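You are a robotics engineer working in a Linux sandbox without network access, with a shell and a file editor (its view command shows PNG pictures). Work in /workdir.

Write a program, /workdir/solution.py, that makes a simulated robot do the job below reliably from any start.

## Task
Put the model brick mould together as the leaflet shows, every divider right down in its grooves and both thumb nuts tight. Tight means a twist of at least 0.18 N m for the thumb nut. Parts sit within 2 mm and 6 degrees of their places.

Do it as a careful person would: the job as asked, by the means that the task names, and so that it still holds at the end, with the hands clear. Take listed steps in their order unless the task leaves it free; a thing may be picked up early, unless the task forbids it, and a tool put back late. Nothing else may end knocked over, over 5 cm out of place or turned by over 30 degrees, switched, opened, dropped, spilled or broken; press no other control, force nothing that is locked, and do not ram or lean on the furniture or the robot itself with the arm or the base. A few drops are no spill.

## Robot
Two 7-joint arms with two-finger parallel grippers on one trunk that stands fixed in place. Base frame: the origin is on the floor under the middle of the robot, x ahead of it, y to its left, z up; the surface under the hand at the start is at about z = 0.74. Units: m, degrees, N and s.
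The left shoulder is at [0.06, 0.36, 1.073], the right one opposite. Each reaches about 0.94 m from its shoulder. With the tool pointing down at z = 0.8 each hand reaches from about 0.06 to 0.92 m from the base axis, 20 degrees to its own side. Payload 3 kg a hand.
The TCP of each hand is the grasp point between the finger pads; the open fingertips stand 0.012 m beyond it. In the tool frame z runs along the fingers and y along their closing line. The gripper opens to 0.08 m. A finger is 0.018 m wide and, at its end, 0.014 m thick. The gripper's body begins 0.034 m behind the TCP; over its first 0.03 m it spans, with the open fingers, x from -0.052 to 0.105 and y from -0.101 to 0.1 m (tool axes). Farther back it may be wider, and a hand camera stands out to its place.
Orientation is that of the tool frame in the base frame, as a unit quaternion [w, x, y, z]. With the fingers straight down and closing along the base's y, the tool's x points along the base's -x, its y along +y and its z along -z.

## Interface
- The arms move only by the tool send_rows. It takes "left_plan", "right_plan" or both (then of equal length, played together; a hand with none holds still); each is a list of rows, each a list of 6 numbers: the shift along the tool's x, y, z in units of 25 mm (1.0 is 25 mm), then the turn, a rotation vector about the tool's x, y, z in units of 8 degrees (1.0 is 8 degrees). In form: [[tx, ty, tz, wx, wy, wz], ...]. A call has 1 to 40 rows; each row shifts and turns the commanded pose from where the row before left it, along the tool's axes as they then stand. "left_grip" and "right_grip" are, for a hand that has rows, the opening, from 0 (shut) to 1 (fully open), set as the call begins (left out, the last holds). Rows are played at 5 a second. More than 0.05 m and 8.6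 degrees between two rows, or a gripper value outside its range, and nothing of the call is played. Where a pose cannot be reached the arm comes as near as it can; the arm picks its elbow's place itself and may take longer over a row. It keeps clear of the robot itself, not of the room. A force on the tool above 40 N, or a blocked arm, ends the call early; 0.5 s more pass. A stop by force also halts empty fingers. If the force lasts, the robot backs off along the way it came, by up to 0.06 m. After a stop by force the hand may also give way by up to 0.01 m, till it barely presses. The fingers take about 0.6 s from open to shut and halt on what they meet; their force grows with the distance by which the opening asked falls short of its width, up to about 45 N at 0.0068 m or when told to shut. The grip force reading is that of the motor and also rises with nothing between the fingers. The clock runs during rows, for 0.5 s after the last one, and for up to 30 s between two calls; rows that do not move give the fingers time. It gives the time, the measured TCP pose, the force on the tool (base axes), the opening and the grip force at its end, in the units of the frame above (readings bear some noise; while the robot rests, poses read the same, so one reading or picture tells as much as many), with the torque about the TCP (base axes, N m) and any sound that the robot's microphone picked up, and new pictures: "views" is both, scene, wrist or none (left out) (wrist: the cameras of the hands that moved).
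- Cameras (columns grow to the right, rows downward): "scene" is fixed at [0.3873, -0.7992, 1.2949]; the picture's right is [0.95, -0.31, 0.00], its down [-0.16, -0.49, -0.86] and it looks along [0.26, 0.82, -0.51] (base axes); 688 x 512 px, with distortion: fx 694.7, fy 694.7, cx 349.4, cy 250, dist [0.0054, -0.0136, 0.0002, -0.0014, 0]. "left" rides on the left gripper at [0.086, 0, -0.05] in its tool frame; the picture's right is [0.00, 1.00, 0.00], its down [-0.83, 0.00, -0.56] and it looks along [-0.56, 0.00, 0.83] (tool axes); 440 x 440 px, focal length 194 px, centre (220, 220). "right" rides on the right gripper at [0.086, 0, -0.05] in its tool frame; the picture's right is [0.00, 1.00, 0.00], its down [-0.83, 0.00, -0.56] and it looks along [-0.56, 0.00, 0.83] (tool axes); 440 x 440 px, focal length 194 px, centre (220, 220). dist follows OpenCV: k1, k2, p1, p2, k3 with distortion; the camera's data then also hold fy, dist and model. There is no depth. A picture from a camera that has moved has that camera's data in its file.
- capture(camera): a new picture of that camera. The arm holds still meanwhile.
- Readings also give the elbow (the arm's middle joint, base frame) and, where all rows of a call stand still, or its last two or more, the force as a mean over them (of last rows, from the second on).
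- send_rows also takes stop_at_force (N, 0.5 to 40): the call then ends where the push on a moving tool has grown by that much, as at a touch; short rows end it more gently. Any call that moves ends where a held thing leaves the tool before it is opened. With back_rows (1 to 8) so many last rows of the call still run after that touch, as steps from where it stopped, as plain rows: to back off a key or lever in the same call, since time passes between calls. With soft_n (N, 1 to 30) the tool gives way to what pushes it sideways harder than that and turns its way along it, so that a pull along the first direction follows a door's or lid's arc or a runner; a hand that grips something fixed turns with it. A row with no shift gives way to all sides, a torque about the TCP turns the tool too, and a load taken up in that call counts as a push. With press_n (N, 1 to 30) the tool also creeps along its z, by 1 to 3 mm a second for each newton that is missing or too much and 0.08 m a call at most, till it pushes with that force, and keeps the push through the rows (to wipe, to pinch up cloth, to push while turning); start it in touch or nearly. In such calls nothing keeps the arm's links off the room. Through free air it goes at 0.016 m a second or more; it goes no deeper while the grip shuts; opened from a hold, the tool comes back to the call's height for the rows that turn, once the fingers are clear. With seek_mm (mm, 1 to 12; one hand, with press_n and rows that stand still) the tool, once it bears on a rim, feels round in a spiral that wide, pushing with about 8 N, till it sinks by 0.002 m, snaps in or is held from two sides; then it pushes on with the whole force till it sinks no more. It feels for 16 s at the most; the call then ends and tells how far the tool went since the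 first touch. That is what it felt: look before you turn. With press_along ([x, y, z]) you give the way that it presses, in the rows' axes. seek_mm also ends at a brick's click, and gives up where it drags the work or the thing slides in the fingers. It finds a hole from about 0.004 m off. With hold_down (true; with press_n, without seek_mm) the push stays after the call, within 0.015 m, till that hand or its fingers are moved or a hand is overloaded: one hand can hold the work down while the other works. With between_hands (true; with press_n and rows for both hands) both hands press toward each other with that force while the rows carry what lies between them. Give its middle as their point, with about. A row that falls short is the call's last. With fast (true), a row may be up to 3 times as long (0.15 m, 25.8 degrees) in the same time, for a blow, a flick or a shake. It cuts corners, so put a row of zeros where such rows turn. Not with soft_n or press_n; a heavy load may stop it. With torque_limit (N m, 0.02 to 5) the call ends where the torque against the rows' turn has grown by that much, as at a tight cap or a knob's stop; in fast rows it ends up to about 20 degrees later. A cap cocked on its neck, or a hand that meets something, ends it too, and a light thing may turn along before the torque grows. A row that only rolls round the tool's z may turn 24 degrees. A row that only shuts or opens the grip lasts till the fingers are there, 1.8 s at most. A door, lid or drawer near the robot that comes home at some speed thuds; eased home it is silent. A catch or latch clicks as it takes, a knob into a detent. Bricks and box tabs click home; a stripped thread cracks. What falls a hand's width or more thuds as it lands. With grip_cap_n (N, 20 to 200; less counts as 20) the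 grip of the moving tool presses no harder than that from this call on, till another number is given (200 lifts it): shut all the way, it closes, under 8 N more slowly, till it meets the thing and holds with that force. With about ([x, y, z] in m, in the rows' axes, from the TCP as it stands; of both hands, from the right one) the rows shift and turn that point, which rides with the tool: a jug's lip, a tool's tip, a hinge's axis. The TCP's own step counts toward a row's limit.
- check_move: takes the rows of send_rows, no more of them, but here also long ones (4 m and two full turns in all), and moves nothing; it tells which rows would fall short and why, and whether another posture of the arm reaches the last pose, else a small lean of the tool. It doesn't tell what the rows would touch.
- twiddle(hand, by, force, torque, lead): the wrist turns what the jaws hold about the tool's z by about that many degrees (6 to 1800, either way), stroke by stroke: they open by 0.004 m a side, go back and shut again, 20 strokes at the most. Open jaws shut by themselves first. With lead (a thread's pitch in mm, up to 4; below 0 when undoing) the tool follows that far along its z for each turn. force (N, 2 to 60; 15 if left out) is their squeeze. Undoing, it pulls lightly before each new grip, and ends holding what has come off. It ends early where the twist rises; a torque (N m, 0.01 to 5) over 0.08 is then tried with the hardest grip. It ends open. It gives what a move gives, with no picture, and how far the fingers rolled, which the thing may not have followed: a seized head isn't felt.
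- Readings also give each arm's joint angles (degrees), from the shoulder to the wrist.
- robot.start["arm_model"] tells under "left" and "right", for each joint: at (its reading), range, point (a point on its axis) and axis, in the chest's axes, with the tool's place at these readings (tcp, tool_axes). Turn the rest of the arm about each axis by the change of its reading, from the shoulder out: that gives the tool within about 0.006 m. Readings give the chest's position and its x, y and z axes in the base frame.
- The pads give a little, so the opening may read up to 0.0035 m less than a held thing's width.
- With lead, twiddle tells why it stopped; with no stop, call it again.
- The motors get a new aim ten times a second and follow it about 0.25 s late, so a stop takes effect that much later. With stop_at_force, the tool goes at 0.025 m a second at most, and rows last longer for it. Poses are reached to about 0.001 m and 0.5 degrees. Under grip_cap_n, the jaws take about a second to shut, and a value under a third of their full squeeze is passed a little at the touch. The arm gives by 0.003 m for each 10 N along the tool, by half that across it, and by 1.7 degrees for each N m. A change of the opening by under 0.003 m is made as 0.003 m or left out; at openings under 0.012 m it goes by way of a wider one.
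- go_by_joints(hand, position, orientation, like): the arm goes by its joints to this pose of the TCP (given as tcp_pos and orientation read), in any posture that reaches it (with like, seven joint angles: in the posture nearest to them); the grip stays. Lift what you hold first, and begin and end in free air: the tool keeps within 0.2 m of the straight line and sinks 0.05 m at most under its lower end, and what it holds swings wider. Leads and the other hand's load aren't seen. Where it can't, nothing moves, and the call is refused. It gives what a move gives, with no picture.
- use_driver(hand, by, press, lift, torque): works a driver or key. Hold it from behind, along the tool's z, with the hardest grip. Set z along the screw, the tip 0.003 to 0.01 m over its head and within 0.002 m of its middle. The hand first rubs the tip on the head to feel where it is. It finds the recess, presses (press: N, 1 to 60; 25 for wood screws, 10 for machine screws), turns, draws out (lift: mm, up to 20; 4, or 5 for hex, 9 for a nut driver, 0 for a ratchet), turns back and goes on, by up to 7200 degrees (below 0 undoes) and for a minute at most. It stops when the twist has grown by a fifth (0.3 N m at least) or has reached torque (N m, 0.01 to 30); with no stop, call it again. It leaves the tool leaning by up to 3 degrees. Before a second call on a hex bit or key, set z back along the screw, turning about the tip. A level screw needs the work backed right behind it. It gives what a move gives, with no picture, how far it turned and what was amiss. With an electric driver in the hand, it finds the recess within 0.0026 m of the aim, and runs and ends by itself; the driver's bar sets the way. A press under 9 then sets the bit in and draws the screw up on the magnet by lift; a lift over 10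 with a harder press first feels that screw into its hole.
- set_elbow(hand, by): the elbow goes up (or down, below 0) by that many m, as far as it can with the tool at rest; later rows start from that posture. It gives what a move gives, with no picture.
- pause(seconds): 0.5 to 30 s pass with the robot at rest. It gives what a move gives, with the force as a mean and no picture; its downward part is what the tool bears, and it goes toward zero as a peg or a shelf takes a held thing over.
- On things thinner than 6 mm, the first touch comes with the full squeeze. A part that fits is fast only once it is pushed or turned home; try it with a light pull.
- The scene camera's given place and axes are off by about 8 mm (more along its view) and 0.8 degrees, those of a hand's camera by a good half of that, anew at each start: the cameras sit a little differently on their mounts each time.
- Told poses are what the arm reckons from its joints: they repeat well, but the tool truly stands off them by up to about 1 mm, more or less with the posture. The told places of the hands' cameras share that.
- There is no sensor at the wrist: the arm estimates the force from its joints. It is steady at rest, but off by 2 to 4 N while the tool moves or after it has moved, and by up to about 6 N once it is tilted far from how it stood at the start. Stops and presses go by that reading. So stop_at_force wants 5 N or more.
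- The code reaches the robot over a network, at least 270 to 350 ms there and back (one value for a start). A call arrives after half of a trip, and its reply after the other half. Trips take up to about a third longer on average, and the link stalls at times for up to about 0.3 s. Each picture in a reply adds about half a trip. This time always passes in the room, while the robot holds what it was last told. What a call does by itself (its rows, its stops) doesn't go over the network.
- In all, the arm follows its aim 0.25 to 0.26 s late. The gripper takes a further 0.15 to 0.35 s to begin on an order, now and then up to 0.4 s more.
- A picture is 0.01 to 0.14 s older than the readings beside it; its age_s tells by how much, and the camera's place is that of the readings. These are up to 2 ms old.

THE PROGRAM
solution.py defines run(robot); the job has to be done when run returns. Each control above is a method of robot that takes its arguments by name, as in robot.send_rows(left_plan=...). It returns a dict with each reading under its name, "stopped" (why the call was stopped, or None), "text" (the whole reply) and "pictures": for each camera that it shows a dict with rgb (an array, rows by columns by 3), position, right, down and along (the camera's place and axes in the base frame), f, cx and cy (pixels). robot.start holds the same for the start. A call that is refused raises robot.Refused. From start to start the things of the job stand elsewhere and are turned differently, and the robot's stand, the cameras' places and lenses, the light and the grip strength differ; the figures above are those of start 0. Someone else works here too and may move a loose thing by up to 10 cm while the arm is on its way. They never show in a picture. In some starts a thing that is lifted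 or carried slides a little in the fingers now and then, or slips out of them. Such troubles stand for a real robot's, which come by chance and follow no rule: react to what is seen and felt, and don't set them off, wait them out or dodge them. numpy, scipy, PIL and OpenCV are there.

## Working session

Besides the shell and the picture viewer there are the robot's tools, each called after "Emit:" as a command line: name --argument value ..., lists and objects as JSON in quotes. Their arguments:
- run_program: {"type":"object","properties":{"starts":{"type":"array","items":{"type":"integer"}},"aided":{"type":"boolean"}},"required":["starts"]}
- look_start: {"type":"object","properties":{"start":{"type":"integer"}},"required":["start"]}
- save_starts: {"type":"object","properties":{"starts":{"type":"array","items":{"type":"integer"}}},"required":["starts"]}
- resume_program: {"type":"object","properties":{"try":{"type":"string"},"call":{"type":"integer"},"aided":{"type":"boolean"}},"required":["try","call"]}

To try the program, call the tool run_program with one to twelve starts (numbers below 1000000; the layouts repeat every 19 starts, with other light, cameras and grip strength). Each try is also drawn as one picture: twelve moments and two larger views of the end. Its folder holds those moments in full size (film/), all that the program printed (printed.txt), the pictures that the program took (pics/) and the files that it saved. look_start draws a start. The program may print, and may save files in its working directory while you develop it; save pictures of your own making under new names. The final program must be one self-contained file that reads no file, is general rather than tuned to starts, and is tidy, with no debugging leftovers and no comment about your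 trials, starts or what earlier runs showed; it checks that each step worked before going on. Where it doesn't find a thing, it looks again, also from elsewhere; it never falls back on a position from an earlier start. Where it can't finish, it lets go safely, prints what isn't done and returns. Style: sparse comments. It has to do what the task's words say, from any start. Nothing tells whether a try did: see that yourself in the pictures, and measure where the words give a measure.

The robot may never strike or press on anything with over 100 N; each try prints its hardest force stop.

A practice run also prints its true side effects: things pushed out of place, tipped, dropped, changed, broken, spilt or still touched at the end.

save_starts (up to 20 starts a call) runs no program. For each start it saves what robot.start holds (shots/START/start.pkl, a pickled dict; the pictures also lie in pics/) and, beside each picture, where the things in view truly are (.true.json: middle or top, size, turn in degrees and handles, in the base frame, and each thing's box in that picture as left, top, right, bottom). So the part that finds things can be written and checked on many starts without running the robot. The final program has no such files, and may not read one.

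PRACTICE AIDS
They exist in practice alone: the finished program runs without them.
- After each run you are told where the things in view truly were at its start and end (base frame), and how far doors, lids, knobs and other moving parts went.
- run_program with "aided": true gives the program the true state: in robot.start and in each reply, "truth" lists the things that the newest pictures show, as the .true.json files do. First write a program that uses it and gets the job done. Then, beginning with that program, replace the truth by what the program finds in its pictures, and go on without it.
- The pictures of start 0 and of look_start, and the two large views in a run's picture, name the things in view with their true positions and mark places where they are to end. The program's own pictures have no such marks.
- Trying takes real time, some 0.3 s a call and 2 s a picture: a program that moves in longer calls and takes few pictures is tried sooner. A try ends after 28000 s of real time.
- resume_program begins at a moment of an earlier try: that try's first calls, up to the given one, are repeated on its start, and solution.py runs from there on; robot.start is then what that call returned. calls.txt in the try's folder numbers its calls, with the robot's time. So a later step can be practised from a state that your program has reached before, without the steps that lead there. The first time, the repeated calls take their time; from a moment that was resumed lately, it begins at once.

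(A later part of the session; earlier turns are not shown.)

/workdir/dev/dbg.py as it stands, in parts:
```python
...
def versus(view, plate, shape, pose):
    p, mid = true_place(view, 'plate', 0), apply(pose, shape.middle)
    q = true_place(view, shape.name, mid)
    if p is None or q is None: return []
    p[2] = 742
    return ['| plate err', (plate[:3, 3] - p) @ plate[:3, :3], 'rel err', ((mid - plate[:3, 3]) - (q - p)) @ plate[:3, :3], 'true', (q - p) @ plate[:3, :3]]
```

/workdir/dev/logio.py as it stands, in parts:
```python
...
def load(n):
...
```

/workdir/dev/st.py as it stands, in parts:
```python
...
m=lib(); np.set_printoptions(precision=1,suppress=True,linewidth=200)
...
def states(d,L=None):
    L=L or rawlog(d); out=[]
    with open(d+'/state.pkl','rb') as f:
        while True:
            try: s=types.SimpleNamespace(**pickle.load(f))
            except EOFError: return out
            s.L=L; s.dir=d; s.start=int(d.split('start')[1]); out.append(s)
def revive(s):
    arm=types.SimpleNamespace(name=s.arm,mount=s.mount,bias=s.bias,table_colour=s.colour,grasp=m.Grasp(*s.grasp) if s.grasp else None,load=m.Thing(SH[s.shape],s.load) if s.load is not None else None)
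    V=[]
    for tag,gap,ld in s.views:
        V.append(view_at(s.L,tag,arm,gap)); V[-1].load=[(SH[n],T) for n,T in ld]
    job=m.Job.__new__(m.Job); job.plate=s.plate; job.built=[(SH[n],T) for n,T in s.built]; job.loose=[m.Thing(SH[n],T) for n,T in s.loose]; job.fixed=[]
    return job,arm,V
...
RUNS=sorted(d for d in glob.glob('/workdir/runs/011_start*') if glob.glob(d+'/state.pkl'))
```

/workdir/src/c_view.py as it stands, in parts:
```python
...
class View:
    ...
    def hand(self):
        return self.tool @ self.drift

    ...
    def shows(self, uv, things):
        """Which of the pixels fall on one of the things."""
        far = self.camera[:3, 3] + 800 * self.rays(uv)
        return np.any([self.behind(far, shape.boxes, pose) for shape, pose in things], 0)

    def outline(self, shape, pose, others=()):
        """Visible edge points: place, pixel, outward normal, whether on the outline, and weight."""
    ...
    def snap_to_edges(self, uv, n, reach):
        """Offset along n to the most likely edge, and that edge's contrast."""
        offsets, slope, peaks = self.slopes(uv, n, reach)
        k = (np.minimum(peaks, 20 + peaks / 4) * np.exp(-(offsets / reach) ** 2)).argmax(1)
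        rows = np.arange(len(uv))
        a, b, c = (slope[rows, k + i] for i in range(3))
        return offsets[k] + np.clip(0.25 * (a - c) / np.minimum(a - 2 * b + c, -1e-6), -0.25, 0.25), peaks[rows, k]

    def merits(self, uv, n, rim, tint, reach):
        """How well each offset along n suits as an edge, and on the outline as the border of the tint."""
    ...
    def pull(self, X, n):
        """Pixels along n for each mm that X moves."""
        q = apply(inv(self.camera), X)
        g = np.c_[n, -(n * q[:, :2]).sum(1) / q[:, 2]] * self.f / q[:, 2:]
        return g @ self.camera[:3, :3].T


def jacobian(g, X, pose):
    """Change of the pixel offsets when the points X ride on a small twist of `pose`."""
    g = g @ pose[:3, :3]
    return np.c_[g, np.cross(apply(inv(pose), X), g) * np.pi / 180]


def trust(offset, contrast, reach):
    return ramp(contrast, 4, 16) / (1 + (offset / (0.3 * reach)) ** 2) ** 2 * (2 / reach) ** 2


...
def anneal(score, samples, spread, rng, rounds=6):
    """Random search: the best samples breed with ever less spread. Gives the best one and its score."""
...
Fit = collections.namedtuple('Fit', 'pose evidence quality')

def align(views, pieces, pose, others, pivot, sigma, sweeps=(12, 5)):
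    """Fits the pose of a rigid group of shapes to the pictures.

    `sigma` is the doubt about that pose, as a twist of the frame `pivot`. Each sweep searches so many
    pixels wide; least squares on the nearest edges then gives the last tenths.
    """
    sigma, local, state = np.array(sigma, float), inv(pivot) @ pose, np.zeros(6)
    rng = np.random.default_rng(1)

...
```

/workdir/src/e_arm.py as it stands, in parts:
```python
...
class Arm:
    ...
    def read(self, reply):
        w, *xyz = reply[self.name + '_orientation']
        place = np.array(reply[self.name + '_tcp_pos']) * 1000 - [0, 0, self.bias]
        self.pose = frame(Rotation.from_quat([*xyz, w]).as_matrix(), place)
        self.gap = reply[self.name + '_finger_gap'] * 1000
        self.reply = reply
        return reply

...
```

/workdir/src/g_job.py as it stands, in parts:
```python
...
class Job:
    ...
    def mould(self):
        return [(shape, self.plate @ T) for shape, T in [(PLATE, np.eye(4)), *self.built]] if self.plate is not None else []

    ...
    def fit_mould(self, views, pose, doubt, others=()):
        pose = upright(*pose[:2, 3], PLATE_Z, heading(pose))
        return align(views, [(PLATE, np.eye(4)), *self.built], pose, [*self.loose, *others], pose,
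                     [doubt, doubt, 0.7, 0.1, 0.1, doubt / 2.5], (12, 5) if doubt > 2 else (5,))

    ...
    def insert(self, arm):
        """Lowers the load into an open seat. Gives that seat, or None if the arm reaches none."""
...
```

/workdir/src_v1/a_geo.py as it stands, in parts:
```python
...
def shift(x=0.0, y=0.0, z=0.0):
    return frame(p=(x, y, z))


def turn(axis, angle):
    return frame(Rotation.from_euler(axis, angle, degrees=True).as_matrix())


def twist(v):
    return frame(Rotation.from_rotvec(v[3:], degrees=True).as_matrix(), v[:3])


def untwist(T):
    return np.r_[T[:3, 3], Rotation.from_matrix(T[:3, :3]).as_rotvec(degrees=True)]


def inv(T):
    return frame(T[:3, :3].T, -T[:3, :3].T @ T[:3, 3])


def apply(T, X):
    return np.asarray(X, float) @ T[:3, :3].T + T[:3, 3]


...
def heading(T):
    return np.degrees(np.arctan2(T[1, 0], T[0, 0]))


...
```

```bash
cd /workdir; export OMP_NUM_THREADS=1 OPENBLAS_NUM_THREADS=1; python3 - <<'E'
exec(open('/dev/stdin').read()) if 0 else None
open('dev/ed.py','w').write('''
def sub(p,a,b,cnt=1):
    p='/workdir/src/'+p+'.py'; s=open(p).read(); assert a in s,(p,a); open(p,'w').write(s.replace(a,b,cnt))
def between(p,a,b,new):
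    p='/workdir/src/'+p+'.py'; s=open(p).read(); i=s.index(a); j=s.index(b,i) if b else len(s); open(p,'w').write(s[:i]+new+s[j:])
''')
import sys; sys.path.insert(0,'dev')
from ed import *
between('c_view',"def align(",None,'''SWELL = 0.4


def align(views, pieces, pose, others, pivot, sigma, sweeps=(12, 5)):
    """Fits the pose of a rigid group of shapes to the pictures.

    `sigma` is the doubt about that pose, as a twist of the frame `pivot`. Each sweep searches so many
    pixels wide; least squares on the nearest edges then gives the last tenths. Outlines may look
    evenly swollen or shrunk, which must not be taken for a change of distance.
    """
    sigma, local, state = np.array(sigma, float), inv(pivot) @ pose, np.zeros(6)
    rng = np.random.default_rng(1)

    def gather(reach, sweep):
        here = pivot @ twist(state)
        group = [(shape, here @ local @ T) for shape, T in pieces]
        rows = [(np.zeros((1, 7)), np.zeros((1, 4 * reach + 1 if sweep else 2)), [1e-6])]
        for view, (k, (shape, T)) in itertools.product(views, enumerate(group)):
            X, uv, n, rim, share = view.outline(shape, T, [*group[:k], *group[k + 1:], *others])
            if not len(X):
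                continue
            J = np.c_[jacobian(view.pull(X, n), X, here), rim]
            if sweep:
                rim[rim] = ~view.shows((uv + 2 * n)[rim], [(s, S) for s, S in (*group, *others) if s.tint == shape.tint])
                rows.append((J, view.merits(uv, n, rim, shape.tint, reach), share))
            else:
                rows.append((J, np.array(view.snap_to_edges(uv, n, reach)).T, share))
        return [np.concatenate(c) for c in zip(*rows)]

    for reach in sweeps:
        J, merit, share = gather(reach, True)
        some = rng.choice(len(J), 500, p=share / share.sum())
        J, merit = J[some, :6].astype(np.float32), merit[some]
        blurred = [cv2.blur(merit, (w, 1)) for w in (reach | 1, reach // 2 | 1, 3)] + [merit] * 3

        def score(d, level):
            at = np.clip(d.astype(np.float32) @ J.T * 2 + 2 * reach + 0.5, 0, 4 * reach).astype(int)
            return blurred[level][np.arange(500), at].mean(1) - 0.012 * (((state + d) / sigma) ** 2).sum(1)

        spread = np.minimum(sigma, reach / (np.abs(J).mean(0) + 1e-6) / 3)
        first = np.r_[np.zeros((1, 6)), rng.normal(size=(1500, 6)) * spread * 1.2]
        state = untwist(twist(state) @ twist(anneal(score, first, spread / 2, rng)[0]))
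    prior, swell = np.r_[sigma, SWELL] ** -2, 0.0
    for reach in (2.5, 2, 2):
        J, found, share = gather(reach, False)
        weight = share * trust(found[:, 0] - swell * J[:, 6], found[:, 1], reach)
        *step, swell = np.linalg.solve(np.diag(prior) + J.T @ (J * weight[:, None]),
                                       J.T @ (weight * found[:, 0]) - prior * np.r_[state, 0])
        state = untwist(twist(state) @ twist(step))
    _, merit, share = gather(2, True)
    return Fit(pivot @ twist(state) @ local, share @ merit[:, 4], share @ merit[:, 4] / (share.sum() + 5))
''')
E
cat > dev/st6.py <<'E'
from st import *
import collections,itertools
m.note=lambda *a:None
D=[]
for d in RUNS:
    seen=collections.Counter()
    for s in states(d):
        if s.kind=='both' and len(s.views)==2:
            key=(s.shape,s.arm,round(s.grasp[0],3)); seen[key]+=1
            if seen[key]<=(2 if s.shape!='divider' else 1): D.append((s,*revive(s)))
def load_fit(job,arm,v,sig):
    pose,pivot=v.hand@m.inv(arm.grasp.hold),m.shift(*m.apply(v.hand,[0,0,6]))@m.turn('z',m.heading(v.hand))@m.turn('x',180)
    v.load=[]; f=m.align([v],[(arm.load.shape,np.eye(4))],pose,job.mould(),pivot,sig); v.load=[(arm.load.shape,m.inv(v.hand)@f.pose)]
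    return f,m.untwist(m.inv(pivot)@f.pose@m.inv(pose)@pivot)
def rel(v,plate,shape,pose):
    o=m.versus(v,plate,shape,pose); sg=np.sign(v.hand[:3,0]@plate[:3,0]); return o[3]*[sg,sg,1]
if __name__=='__main__':
  for sw in eval(sys.argv[1]):
    m.SWELL=sw
    P=[]
    for s,job,arm,V in D:
        V[1].load=V[0].load; P.append(job.fit_mould(V,job.plate,2.5).pose)
    for sig in eval(sys.argv[2]):
        acc=collections.defaultdict(list)
        for (s,job,arm,V),p in zip(D,P):
            f,dv=load_fit(job,arm,V[1],sig); acc[s.shape].append(np.r_[rel(V[1],p,arm.load.shape,f.pose),dv[[0,2,4]],f.quality*10])
        print(sw,sig)
        for sh,a in acc.items(): print('   %-8s'%sh,len(a),'rel',np.mean(a,0)[:3],np.std(a,0)[:3],' dx dz pitch',np.mean(a,0)[3:6],np.std(a,0)[3:6],'q',np.min(a,0)[6:])
E
cd dev; time python3 st6.py "[0.001,0.4]" "[[.01,.3,.01,.3,.01,.5],[.4,.3,2.2,.5,2.5,.8],[.15,.3,1,.3,.4,.5]]"
```

```text
0.001 [0.01, 0.3, 0.01, 0.3, 0.01, 0.5]
   spine    16 rel [ 0.5 -0.   1. ] [0.5 0.4 1.7]  dx dz pitch [-0. -0.  0.] [0. 0. 0.] q [1.9]
   rail     12 rel [ 1.1 -0.   1. ] [1.1 0.5 1.8]  dx dz pitch [ 0. -0.  0.] [0. 0. 0.] q [3.6]
   divider  6 rel [-0.  -0.3  0.6] [0.5 0.3 0.4]  dx dz pitch [-0. -0. -0.] [0. 0. 0.] q [3.4]
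   bar      17 rel [0.3 0.3 1.2] [0.8 0.5 0.4]  dx dz pitch [ 0.  0. -0.] [0. 0. 0.] q [-3.6]
   nut      10 rel [-0.   0.  -0.6] [0.7 0.7 0.4]  dx dz pitch [-0. -0. -0.] [0. 0. 0.] q [1.6]
0.001 [0.4, 0.3, 2.2, 0.5, 2.5, 0.8]
   spine    16 rel [ 0.5 -0.   2.1] [0.5 0.4 1.2]  dx dz pitch [ 0.  -1.1  0.1] [0.2 1.1 0.7] q [2.9]
   rail     12 rel [1.  0.  1.3] [1.  0.5 0.4]  dx dz pitch [-0.  -0.3 -0.1] [0.3 1.7 0.4] q [6.1]
   divider  6 rel [-0.2 -0.3  0.7] [0.4 0.3 0.3]  dx dz pitch [-0.1 -0.1 -0.3] [0.  0.3 0.3] q [4.6]
   bar      17 rel [ 0.2  0.3 -0. ] [0.9 0.5 0.4]  dx dz pitch [-0.2  1.1  1.4] [0.1 0.4 1.2] q [0.8]
   nut      10 rel [ 0.1 -0.  -0.2] [0.6 0.7 0.2]  dx dz pitch [-0.1 -0.4  1.8] [0.1 0.4 0.2] q [3.4]
0.001 [0.15, 0.3, 1, 0.3, 0.4, 0.5]
   spine    16 rel [ 0.5 -0.   1.3] [0.5 0.4 1.3]  dx dz pitch [ 0.  -0.3  0. ] [0.  0.8 0.1] q [2.8]
   rail     12 rel [1.1 0.  1.5] [1.  0.5 0.7]  dx dz pitch [ 0.1 -0.4 -0. ] [0.1 1.3 0.2] q [6.]
   divider  6 rel [-0.1 -0.3  0.7] [0.5 0.3 0.3]  dx dz pitch [-0.  -0.2 -0.1] [0.  0.3 0.1] q [4.5]
   bar      17 rel [0.3 0.3 0.1] [0.8 0.5 0.6]  dx dz pitch [-0.   1.   0.1] [0.  0.4 0.2] q [0.2]
   nut      10 rel [ 0.  -0.1 -0.2] [0.7 0.7 0.3]  dx dz pitch [-0.  -0.4  0.2] [0.  0.4 0.1] q [2.6]
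0.4 [0.01, 0.3, 0.01, 0.3, 0.01, 0.5]
   spine    16 rel [ 0.5 -0.1  1. ] [0.5 0.4 1.7]  dx dz pitch [-0.  0.  0.] [0. 0. 0.] q [1.9]
   rail     12 rel [1.1 0.  0.9] [1.1 0.5 1.7]  dx dz pitch [ 0. -0.  0.] [0. 0. 0.] q [3.1]
   divider  6 rel [-0.  -0.3  0.9] [0.5 0.4 0.5]  dx dz pitch [-0. -0. -0.] [0. 0. 0.] q [3.4]
   bar      17 rel [0.3 0.3 1.2] [0.8 0.5 0.4]  dx dz pitch [ 0.  0. -0.] [0. 0. 0.] q [-3.6]
   nut      10 rel [-0.   0.  -0.6] [0.7 0.7 0.4]  dx dz pitch [-0. -0. -0.] [0. 0. 0.] q [1.6]
0.4 [0.4, 0.3, 2.2, 0.5, 2.5, 0.8]
   spine    16 rel [ 0.5 -0.   2. ] [0.5 0.4 1.2]  dx dz pitch [-0. -1. -0.] [0.2 1.1 0.6] q [2.8]
   rail     12 rel [1.  0.  1.3] [1.  0.5 0.3]  dx dz pitch [-0.  -0.4 -0.1] [0.3 1.8 0.4] q [6.1]
   divider  6 rel [-0.2 -0.3  1. ] [0.4 0.3 0.4]  dx dz pitch [-0.1 -0.1 -0.3] [0.  0.2 0.4] q [4.5]
   bar      17 rel [0.3 0.3 0.2] [0.8 0.5 0.4]  dx dz pitch [-0.1  1.   0.6] [0.1 0.4 1.2] q [0.2]
   nut      10 rel [ 0.1 -0.  -0.1] [0.7 0.7 0.1]  dx dz pitch [-0.1 -0.5  1.8] [0.  0.4 0.2] q [3.5]
0.4 [0.15, 0.3, 1, 0.3, 0.4, 0.5]
   spine    16 rel [ 0.5 -0.1  1.1] [0.5 0.4 1.3]  dx dz pitch [-0.  -0.1 -0. ] [0.  0.8 0.1] q [2.7]
   rail     12 rel [1.1 0.  1.4] [1.  0.5 0.8]  dx dz pitch [ 0.1 -0.5 -0. ] [0.1 1.1 0.2] q [5.6]
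   divider  6 rel [-0.1 -0.3  1. ] [0.5 0.3 0.4]  dx dz pitch [-0.  -0.2 -0.1] [0.  0.3 0.1] q [4.6]
   bar      17 rel [0.3 0.3 0.2] [0.8 0.5 0.5]  dx dz pitch [ 0.   1.  -0.1] [0.  0.4 0.2] q [0.1]
   nut      10 rel [ 0.  -0.1 -0.2] [0.7 0.7 0.3]  dx dz pitch [-0.  -0.4  0.2] [0.  0.4 0.1] q [2.5]
real	1m3.608s
user	0m58.661s
sys	0m4.852s
```

```bash
cd /workdir; ls; wc -l src/*.py dev/*.py; cat dev/mk.sh; cat src/a_geo.py src/b_shape.py
```

```text
__pycache__
dev
m1.png
m2.png
m3.png
pics
runs
shots
solution.py
src
src_v1
start0
tab.py
    59 src/a_geo.py
   211 src/b_shape.py
   295 src/c_view.py
   214 src/d_find.py
   125 src/e_arm.py
   143 src/f_plan.py
   503 src/g_job.py
    36 dev/base.py
    27 dev/cal1.py
    17 dev/cal2.py
    37 dev/cal3.py
    42 dev/cal4.py
     8 dev/calls.py
    22 dev/col.py
     7 dev/d8.py
    23 dev/dbg.py
    31 dev/e1.py
    61 dev/e2.py
    44 dev/e3.py
    28 dev/e4.py
    72 dev/e5.py
    67 dev/e6.py
    24 dev/e7.py
     5 dev/ed.py
    18 dev/logio.py
    12 dev/mont.py
    17 dev/rec.py
    36 dev/rect.py
    12 dev/s1.py
    21 dev/s2.py
    38 dev/s3.py
    14 dev/s4.py
    19 dev/s5.py
    10 dev/s6.py
    31 dev/s7.py
    30 dev/st.py
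    17 dev/st1.py
    11 dev/st2.py
    13 dev/st3.py
    12 dev/st4.py
    17 dev/st5.py
    28 dev/st6.py
     5 dev/t1.py
    18 dev/t2.py
    19 dev/t3.py
    26 dev/t4.py
    13 dev/t5.py
    22 dev/t6.py
    12 dev/t7.py
    25 dev/t8.py
    14 dev/t9.py
    17 dev/track.py
    23 dev/viz.py
  2651 total
#!/bin/bash
# mk.sh extra-files: builds solution.py from src plus dev extras
cd /workdir; cat src/*.py "$@" > solution.py; python3 -m py_compile solution.py
"""Assembles the model brick mould. Lengths in mm, angles in degrees, poses as 4x4 matrices."""
import collections
import functools
import itertools

import cv2
import numpy as np
from scipy.spatial.transform import Rotation

norm = np.linalg.norm


def frame(R=np.eye(3), p=(0, 0, 0)):
    T = np.eye(4)
    T[:3, :3], T[:3, 3] = R, p
    return T


def shift(x=0.0, y=0.0, z=0.0):
    return frame(p=(x, y, z))


def turn(axis, angle):
    return frame(Rotation.from_euler(axis, angle, degrees=True).as_matrix())


def twist(v):
    return frame(Rotation.from_rotvec(v[3:], degrees=True).as_matrix(), v[:3])


def untwist(T):
    return np.r_[T[:3, 3], Rotation.from_matrix(T[:3, :3]).as_rotvec(degrees=True)]


def inv(T):
    return frame(T[:3, :3].T, -T[:3, :3].T @ T[:3, 3])


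def apply(T, X):
    return np.asarray(X, float) @ T[:3, :3].T + T[:3, 3]


def wrap(angle):
    return (angle + 180) % 360 - 180


def heading(T):
    return np.degrees(np.arctan2(T[1, 0], T[0, 0]))


def slant(T):
    return np.degrees(np.arccos(np.clip(T[2, 2], -1, 1)))


def upright(x, y, z, yaw):
    return shift(x, y, z) @ turn('z', yaw)


DOWN = turn('y', 180)


# ---------------------------------------------------------------- shapes

def box(length, width, z0, z1, x=0.0, y=0.0):
    return np.array([[x - length / 2, y - width / 2, z0], [x + length / 2, y + width / 2, z1]])


def corners(b):
    return np.array(list(itertools.product(*b.T)))


class Shape:
    """Boxes less cuts, with upright posts (x, y, radius, z0, z1) and bores of the same form."""
    tint = None

    def __init__(self, solids=(), cuts=(), posts=(), bores=(), pitch=2.0):
        self.posts, self.pitch = list(posts), pitch
        self.boxes, samples = [], []
        if solids:
            samples += self._carve(list(solids), list(cuts))
        for sense, group in ((1, posts), (-1, bores)):
            for x, y, r, z0, z1 in group:
                for z, up in ((z0, -1), (z1, 1)):
                    for a in np.linspace(0, 2 * np.pi, max(12, int(6.3 * r / pitch)), endpoint=False):
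                        out = np.array([np.cos(a), np.sin(a), 0])
                        samples.append((out * r + [x, y, z], [-out[1], out[0], 0], out * sense, [0, 0, up], 1))
        self.points, self.along, self.face_a, self.face_b, self.convex = (
            np.array(c, float) for c in zip(*samples))
        cores = [box(r * k, r * m, z0, z1, x, y) for x, y, r, z0, z1 in posts
                 for k, m in ((1.9, 0.6), (1.41, 1.41), (0.6, 1.9))]
        self.boxes = np.array(self.boxes + cores)
        self.bounds = np.array([self.points.min(0), self.points.max(0)])
        self.middle, self.corners = self.bounds.mean(0), corners(self.bounds)

    def _carve(self, solids, cuts):
        grid = [np.unique(np.round([b[:, k] for b in solids + cuts], 3)) for k in range(3)]
        mids = np.stack(np.meshgrid(*[(g[1:] + g[:-1]) / 2 for g in grid], indexing='ij'), -1)
        inside = lambda b: ((mids > b[0]) & (mids < b[1])).all(-1)
        full = np.any([inside(b) for b in solids], 0)
        for b in cuts:
            full &= ~inside(b)
        left = full.copy()
        while left.any():
            lo = np.argwhere(left)[0]
            hi = lo + 1
            for k in range(3):
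                while hi[k] < full.shape[k] and full[tuple(
                        slice(lo[m], hi[m] + (m == k)) for m in range(3))].all():
                    hi[k] += 1
            left[tuple(slice(a, b) for a, b in zip(lo, hi))] = False
            self.boxes.append([[grid[k][i[k]] for k in range(3)] for i in (lo, hi)])
        samples, axes = [], np.eye(3)
        for k in range(3):
            a, b = (k + 1) % 3, (k + 2) % 3
            cells = np.pad(full, 1).transpose(k, a, b)
            for i, j in itertools.product(range(len(grid[a])), range(len(grid[b]))):
                quads = [tuple(q.ravel()) for q in cells[1:-1, i:i + 2, j:j + 2]]
                start = 0
                for quad, run in itertools.groupby(quads):
                    end = start + len(list(run))
                    lo, hi, start = grid[k][start], grid[k][end], end
                    if sum(quad) % 2 == 0:
                        continue
                    convex = sum(quad) == 1
                    odd = quad.index(convex)
                    side = np.array([1 - 2 * (odd // 2), 1 - 2 * (odd % 2)]) * (1 if convex else -1)
                    n = max(2, int((hi - lo) / self.pitch))
                    for t in lo + (np.arange(n) + 0.5) * (hi - lo) / n:
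                        samples.append((axes[k] * t + axes[a] * grid[a][i] + axes[b] * grid[b][j],
                                        axes[k], axes[a] * side[0], axes[b] * side[1], convex))
        return samples

    def edges(self, eye):
        """Edge points facing the eye, their direction, and the outward direction of outline points."""
        ray = eye - self.points
        ray /= norm(ray, axis=1, keepdims=True)
        a, b = (ray * self.face_a).sum(1), (ray * self.face_b).sum(1)
        keep = np.where(self.convex > 0, np.maximum(a, b), np.minimum(a, b)) > 0.03
        points, along = [self.points[keep]], [self.along[keep]]
        out, rim = [(self.face_a + self.face_b)[keep] / 1.414], [(np.minimum(a, b) < 0.03)[keep]]
        for x, y, r, z0, z1 in self.posts:
            d = eye[:2] - (x, y)
            if norm(d) > 1.5 * r:
                z = np.arange(z0 + 1, z1 - 0.9, self.pitch / 2)
                for sign in (-1, 1):
                    angle = np.arctan2(d[1], d[0]) + sign * np.arccos(r / norm(d))
                    n = np.tile([np.cos(angle), np.sin(angle), 0], (len(z), 1))
                    points.append(n * r + np.c_[0 * z + x, 0 * z + y, z])
                    along.append(np.tile([0.0, 0, 1], (len(z), 1)))
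                    out.append(n)
                    rim.append(np.ones(len(z), bool))
        return tuple(np.concatenate(c) for c in (points, along, out, rim))


def hidden(eye, points, boxes):
    """Which of the points lie behind or in one of the boxes, seen from the eye."""
    d = points - eye
    d[np.abs(d) < 1e-9] = 1e-9
    t0, t1 = ((boxes[None, :, k] - eye) / d[:, None] for k in (0, 1))
    near, far = np.minimum(t0, t1).max(2), np.maximum(t0, t1).min(2)
    return ((near < far) & (near < 1) & (far > 0)).any(1)


def depth(points, boxes):
    """How far each point lies outside the boxes; negative inside."""
    middle, half = boxes.mean(1), (boxes[:, 1] - boxes[:, 0]) / 2
    return (np.abs(points[:, None] - middle) - half).max(2).min(1)


def clearance(some, others, enough=10.0):
    """The least gap between two groups of placed shapes, counted up to `enough`."""
    for (a, A), (b, B) in itertools.product(some, others):
        T = inv(B) @ A
        pairs = ((a, b, T), (b, a, inv(T)))
        spans = [(apply(R, s.corners), t.bounds) for s, t, R in pairs]
        if max(np.maximum(c.min(0) - hi, lo - c.max(0)).max() for c, (lo, hi) in spans) < enough:
            enough = min(enough, *(depth(apply(R, s.points), t.boxes).min() for s, t, R in pairs))
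    return enough


class Part(Shape):
    """A pinch is (closing axis, width, how far the fingertips pass the contact, contact points).

    The first pinch is the one to fit the part with. `entry` is the height over its seat at which the
    part first meets its guides; `twins` are the turns that leave it unchanged.
    """

    def __init__(self, name, tint, entry, pinches, twins=(), **body):
        super().__init__(**body)
        self.name, self.tint, self.entry, self.pinches = name, tint, entry, pinches
        self.twins = [self.about_middle(T) for T in (np.eye(4), *twins)]
        size = self.bounds[1] - self.bounds[0]
        self.rests = [T for T in RESTS if abs(T[2, :3]) @ size < 50]
        self.lever = np.sqrt(size @ size - size ** 2) / 2
        X = np.random.default_rng(0).uniform(self.bounds[0] - 6, self.bounds[1] + 6, (4000, 3))
        d = depth(X, self.boxes)
        self.core, self.shell = X[d < -0.5][:70] - self.middle, X[(d > 3) & (d < 6)][:70] - self.middle

    def about_middle(self, T):
        return shift(*self.middle) @ T @ shift(*-self.middle)


TABLE = 740.0
DECK = 16.0
SLOTS = (-76.0, -38.0, 0.0, 38.0, 76.0)
STUDS = (-98.0, 98.0)
HALF = turn('z', 180)
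RESTS = [turn('x', a) for a in (0, 90, 180, 270)] + [turn('y', a) for a in (90, 270)]

PLATE = Shape([box(240, 100, 0, 16)],
              [box(173, 7, 12, 16)] + [box(230, 15, 12, 16, y=y) for y in (-25, 25)],
              [(x, 0, 3.9, 16, 54) for x in STUDS], pitch=3.0)
BOARD = Shape([box(290, 250, 0, 8)], pitch=8.0)
PLATE.tint, BOARD.tint = 'grey', 'wood'
DESK = Shape([box(3000, 3000, -100, 0)], pitch=1000.0)
LEAFLET = Shape([box(30, 430, 0, 330, x=15)], pitch=8.0)

SPINE = Part('spine', 'grey', 5,
             [(1, 4, 8, [(x, 0, 22) for x in (0, -19, 19, -48, 48)]),
              (1, 4, 7, [(x, 0, 7) for x in (0, -55, 55)]),
              (2, 29, 6, [(x, 0, 14.5) for x in (-19, 19, -57, 57)])],
             [HALF], solids=[box(169, 4, 0, 29)], cuts=[box(4.8, 4, 16.5, 29, x) for x in SLOTS])
RAIL = Part('rail', 'blue', 5,
            [(1, 12, 7, [(x, 0, 23.5) for x in (0, -19, 19, -48, 48)]),
             (1, 12, 7, [(x, 0, 5.5) for x in (0, -55, 55)]),
             (2, 29, 6, [(x, 0, 14.5) for x in (0, -30, 30, -60, 60)])],
            solids=[box(226, 12, 0, 29)],
            cuts=[box(4.8, 4, 0, 29, x, 4) for x in SLOTS] + [box(19, 12, 25, 29, x) for x in (-97.3, 97.3)])
DIVIDER = Part('divider', 'gold', 24,
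               [(0, 20, 6, [(0, 0, 32)]), (0, 45, 6, [(0, 0, 9), (0, 0, 17)]), (2, 39, 6, [(0, 0, 19.5)]),
                (1, 4, 6, [(0, 0, 32), (-15, 0, 10), (15, 0, 10)])],
               [HALF], solids=[box(45, 4, 0, 24), box(20, 4, 24, 39)], cuts=[box(4.7, 4, 0, 12.5)], pitch=1.2)
BAR = Part('bar', 'black', 18,
           [(0, 74, 3.5, [(0, 0, 4.5)]), (1, 18, 6, [(x, 0, 4.5) for x in (0, -24, 24)]),
            (2, 9, 6, [(x, 0, 4.5) for x in (0, -24, 24)])],
           [HALF, turn('x', 180), turn('y', 180)],
           solids=[box(74, 18, 0, 9)], bores=[(0, 0, 4.7, 0, 9)], pitch=1.5)
NUT = Part('nut', 'gold', 9,
           [(1, 25.4, 7, [(0, 0, 20.5)]), (1, 18, 6, [(0, 0, 4)]), (2, 27, 6, [(0, 0, 13.5)])],
           [turn('z', a) for a in range(30, 360, 30)],
           posts=[(0, 0, 9, 0, 14), (0, 0, 12.7, 14, 27)], pitch=1.5)
PARTS = (SPINE, RAIL, DIVIDER, BAR, NUT)
HOLDERS = {DIVIDER: Shape([box(60, 14, -2, 10)]), SPINE: Shape([box(184, 14, -2, 10)])}

SEATS = ([(SPINE, shift(z=11.2))]
         + [(RAIL, T @ shift(0, -25, 11.2)) for T in (np.eye(4), HALF)]
         + [(DIVIDER, upright(x, 0, DECK, 90)) for x in SLOTS]
         + [(BAR, upright(x, 0, 36.2, 90)) for x in STUDS]
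         + [(NUT, shift(x, 0, 45.2)) for x in STUDS])

FINGER = Shape([box(18, 14, -9, 12, y=7), box(20, 19, -20, -9, y=12.5), box(22, 22, -34, -20, y=16)], pitch=3.0)
PALM = Shape([box(87, 202, -110, -34, x=-8.5), box(70, 56, -80, -34, x=70), box(110, 110, -270, -110)], pitch=10.0)


class Thing:
    """A shape at a pose that is kept up to date; it unpacks like a (shape, pose) pair."""

    def __init__(self, shape, pose):
        self.shape, self.pose = shape, pose

    def __iter__(self):
        return iter((self.shape, self.pose))

    @property
    def middle(self):
        return apply(self.pose, self.shape.middle)


def hand_at(pose, gap):
    return [(PALM, pose)] + [(FINGER, pose @ T @ shift(y=gap / 2)) for T in (np.eye(4), HALF)]
```

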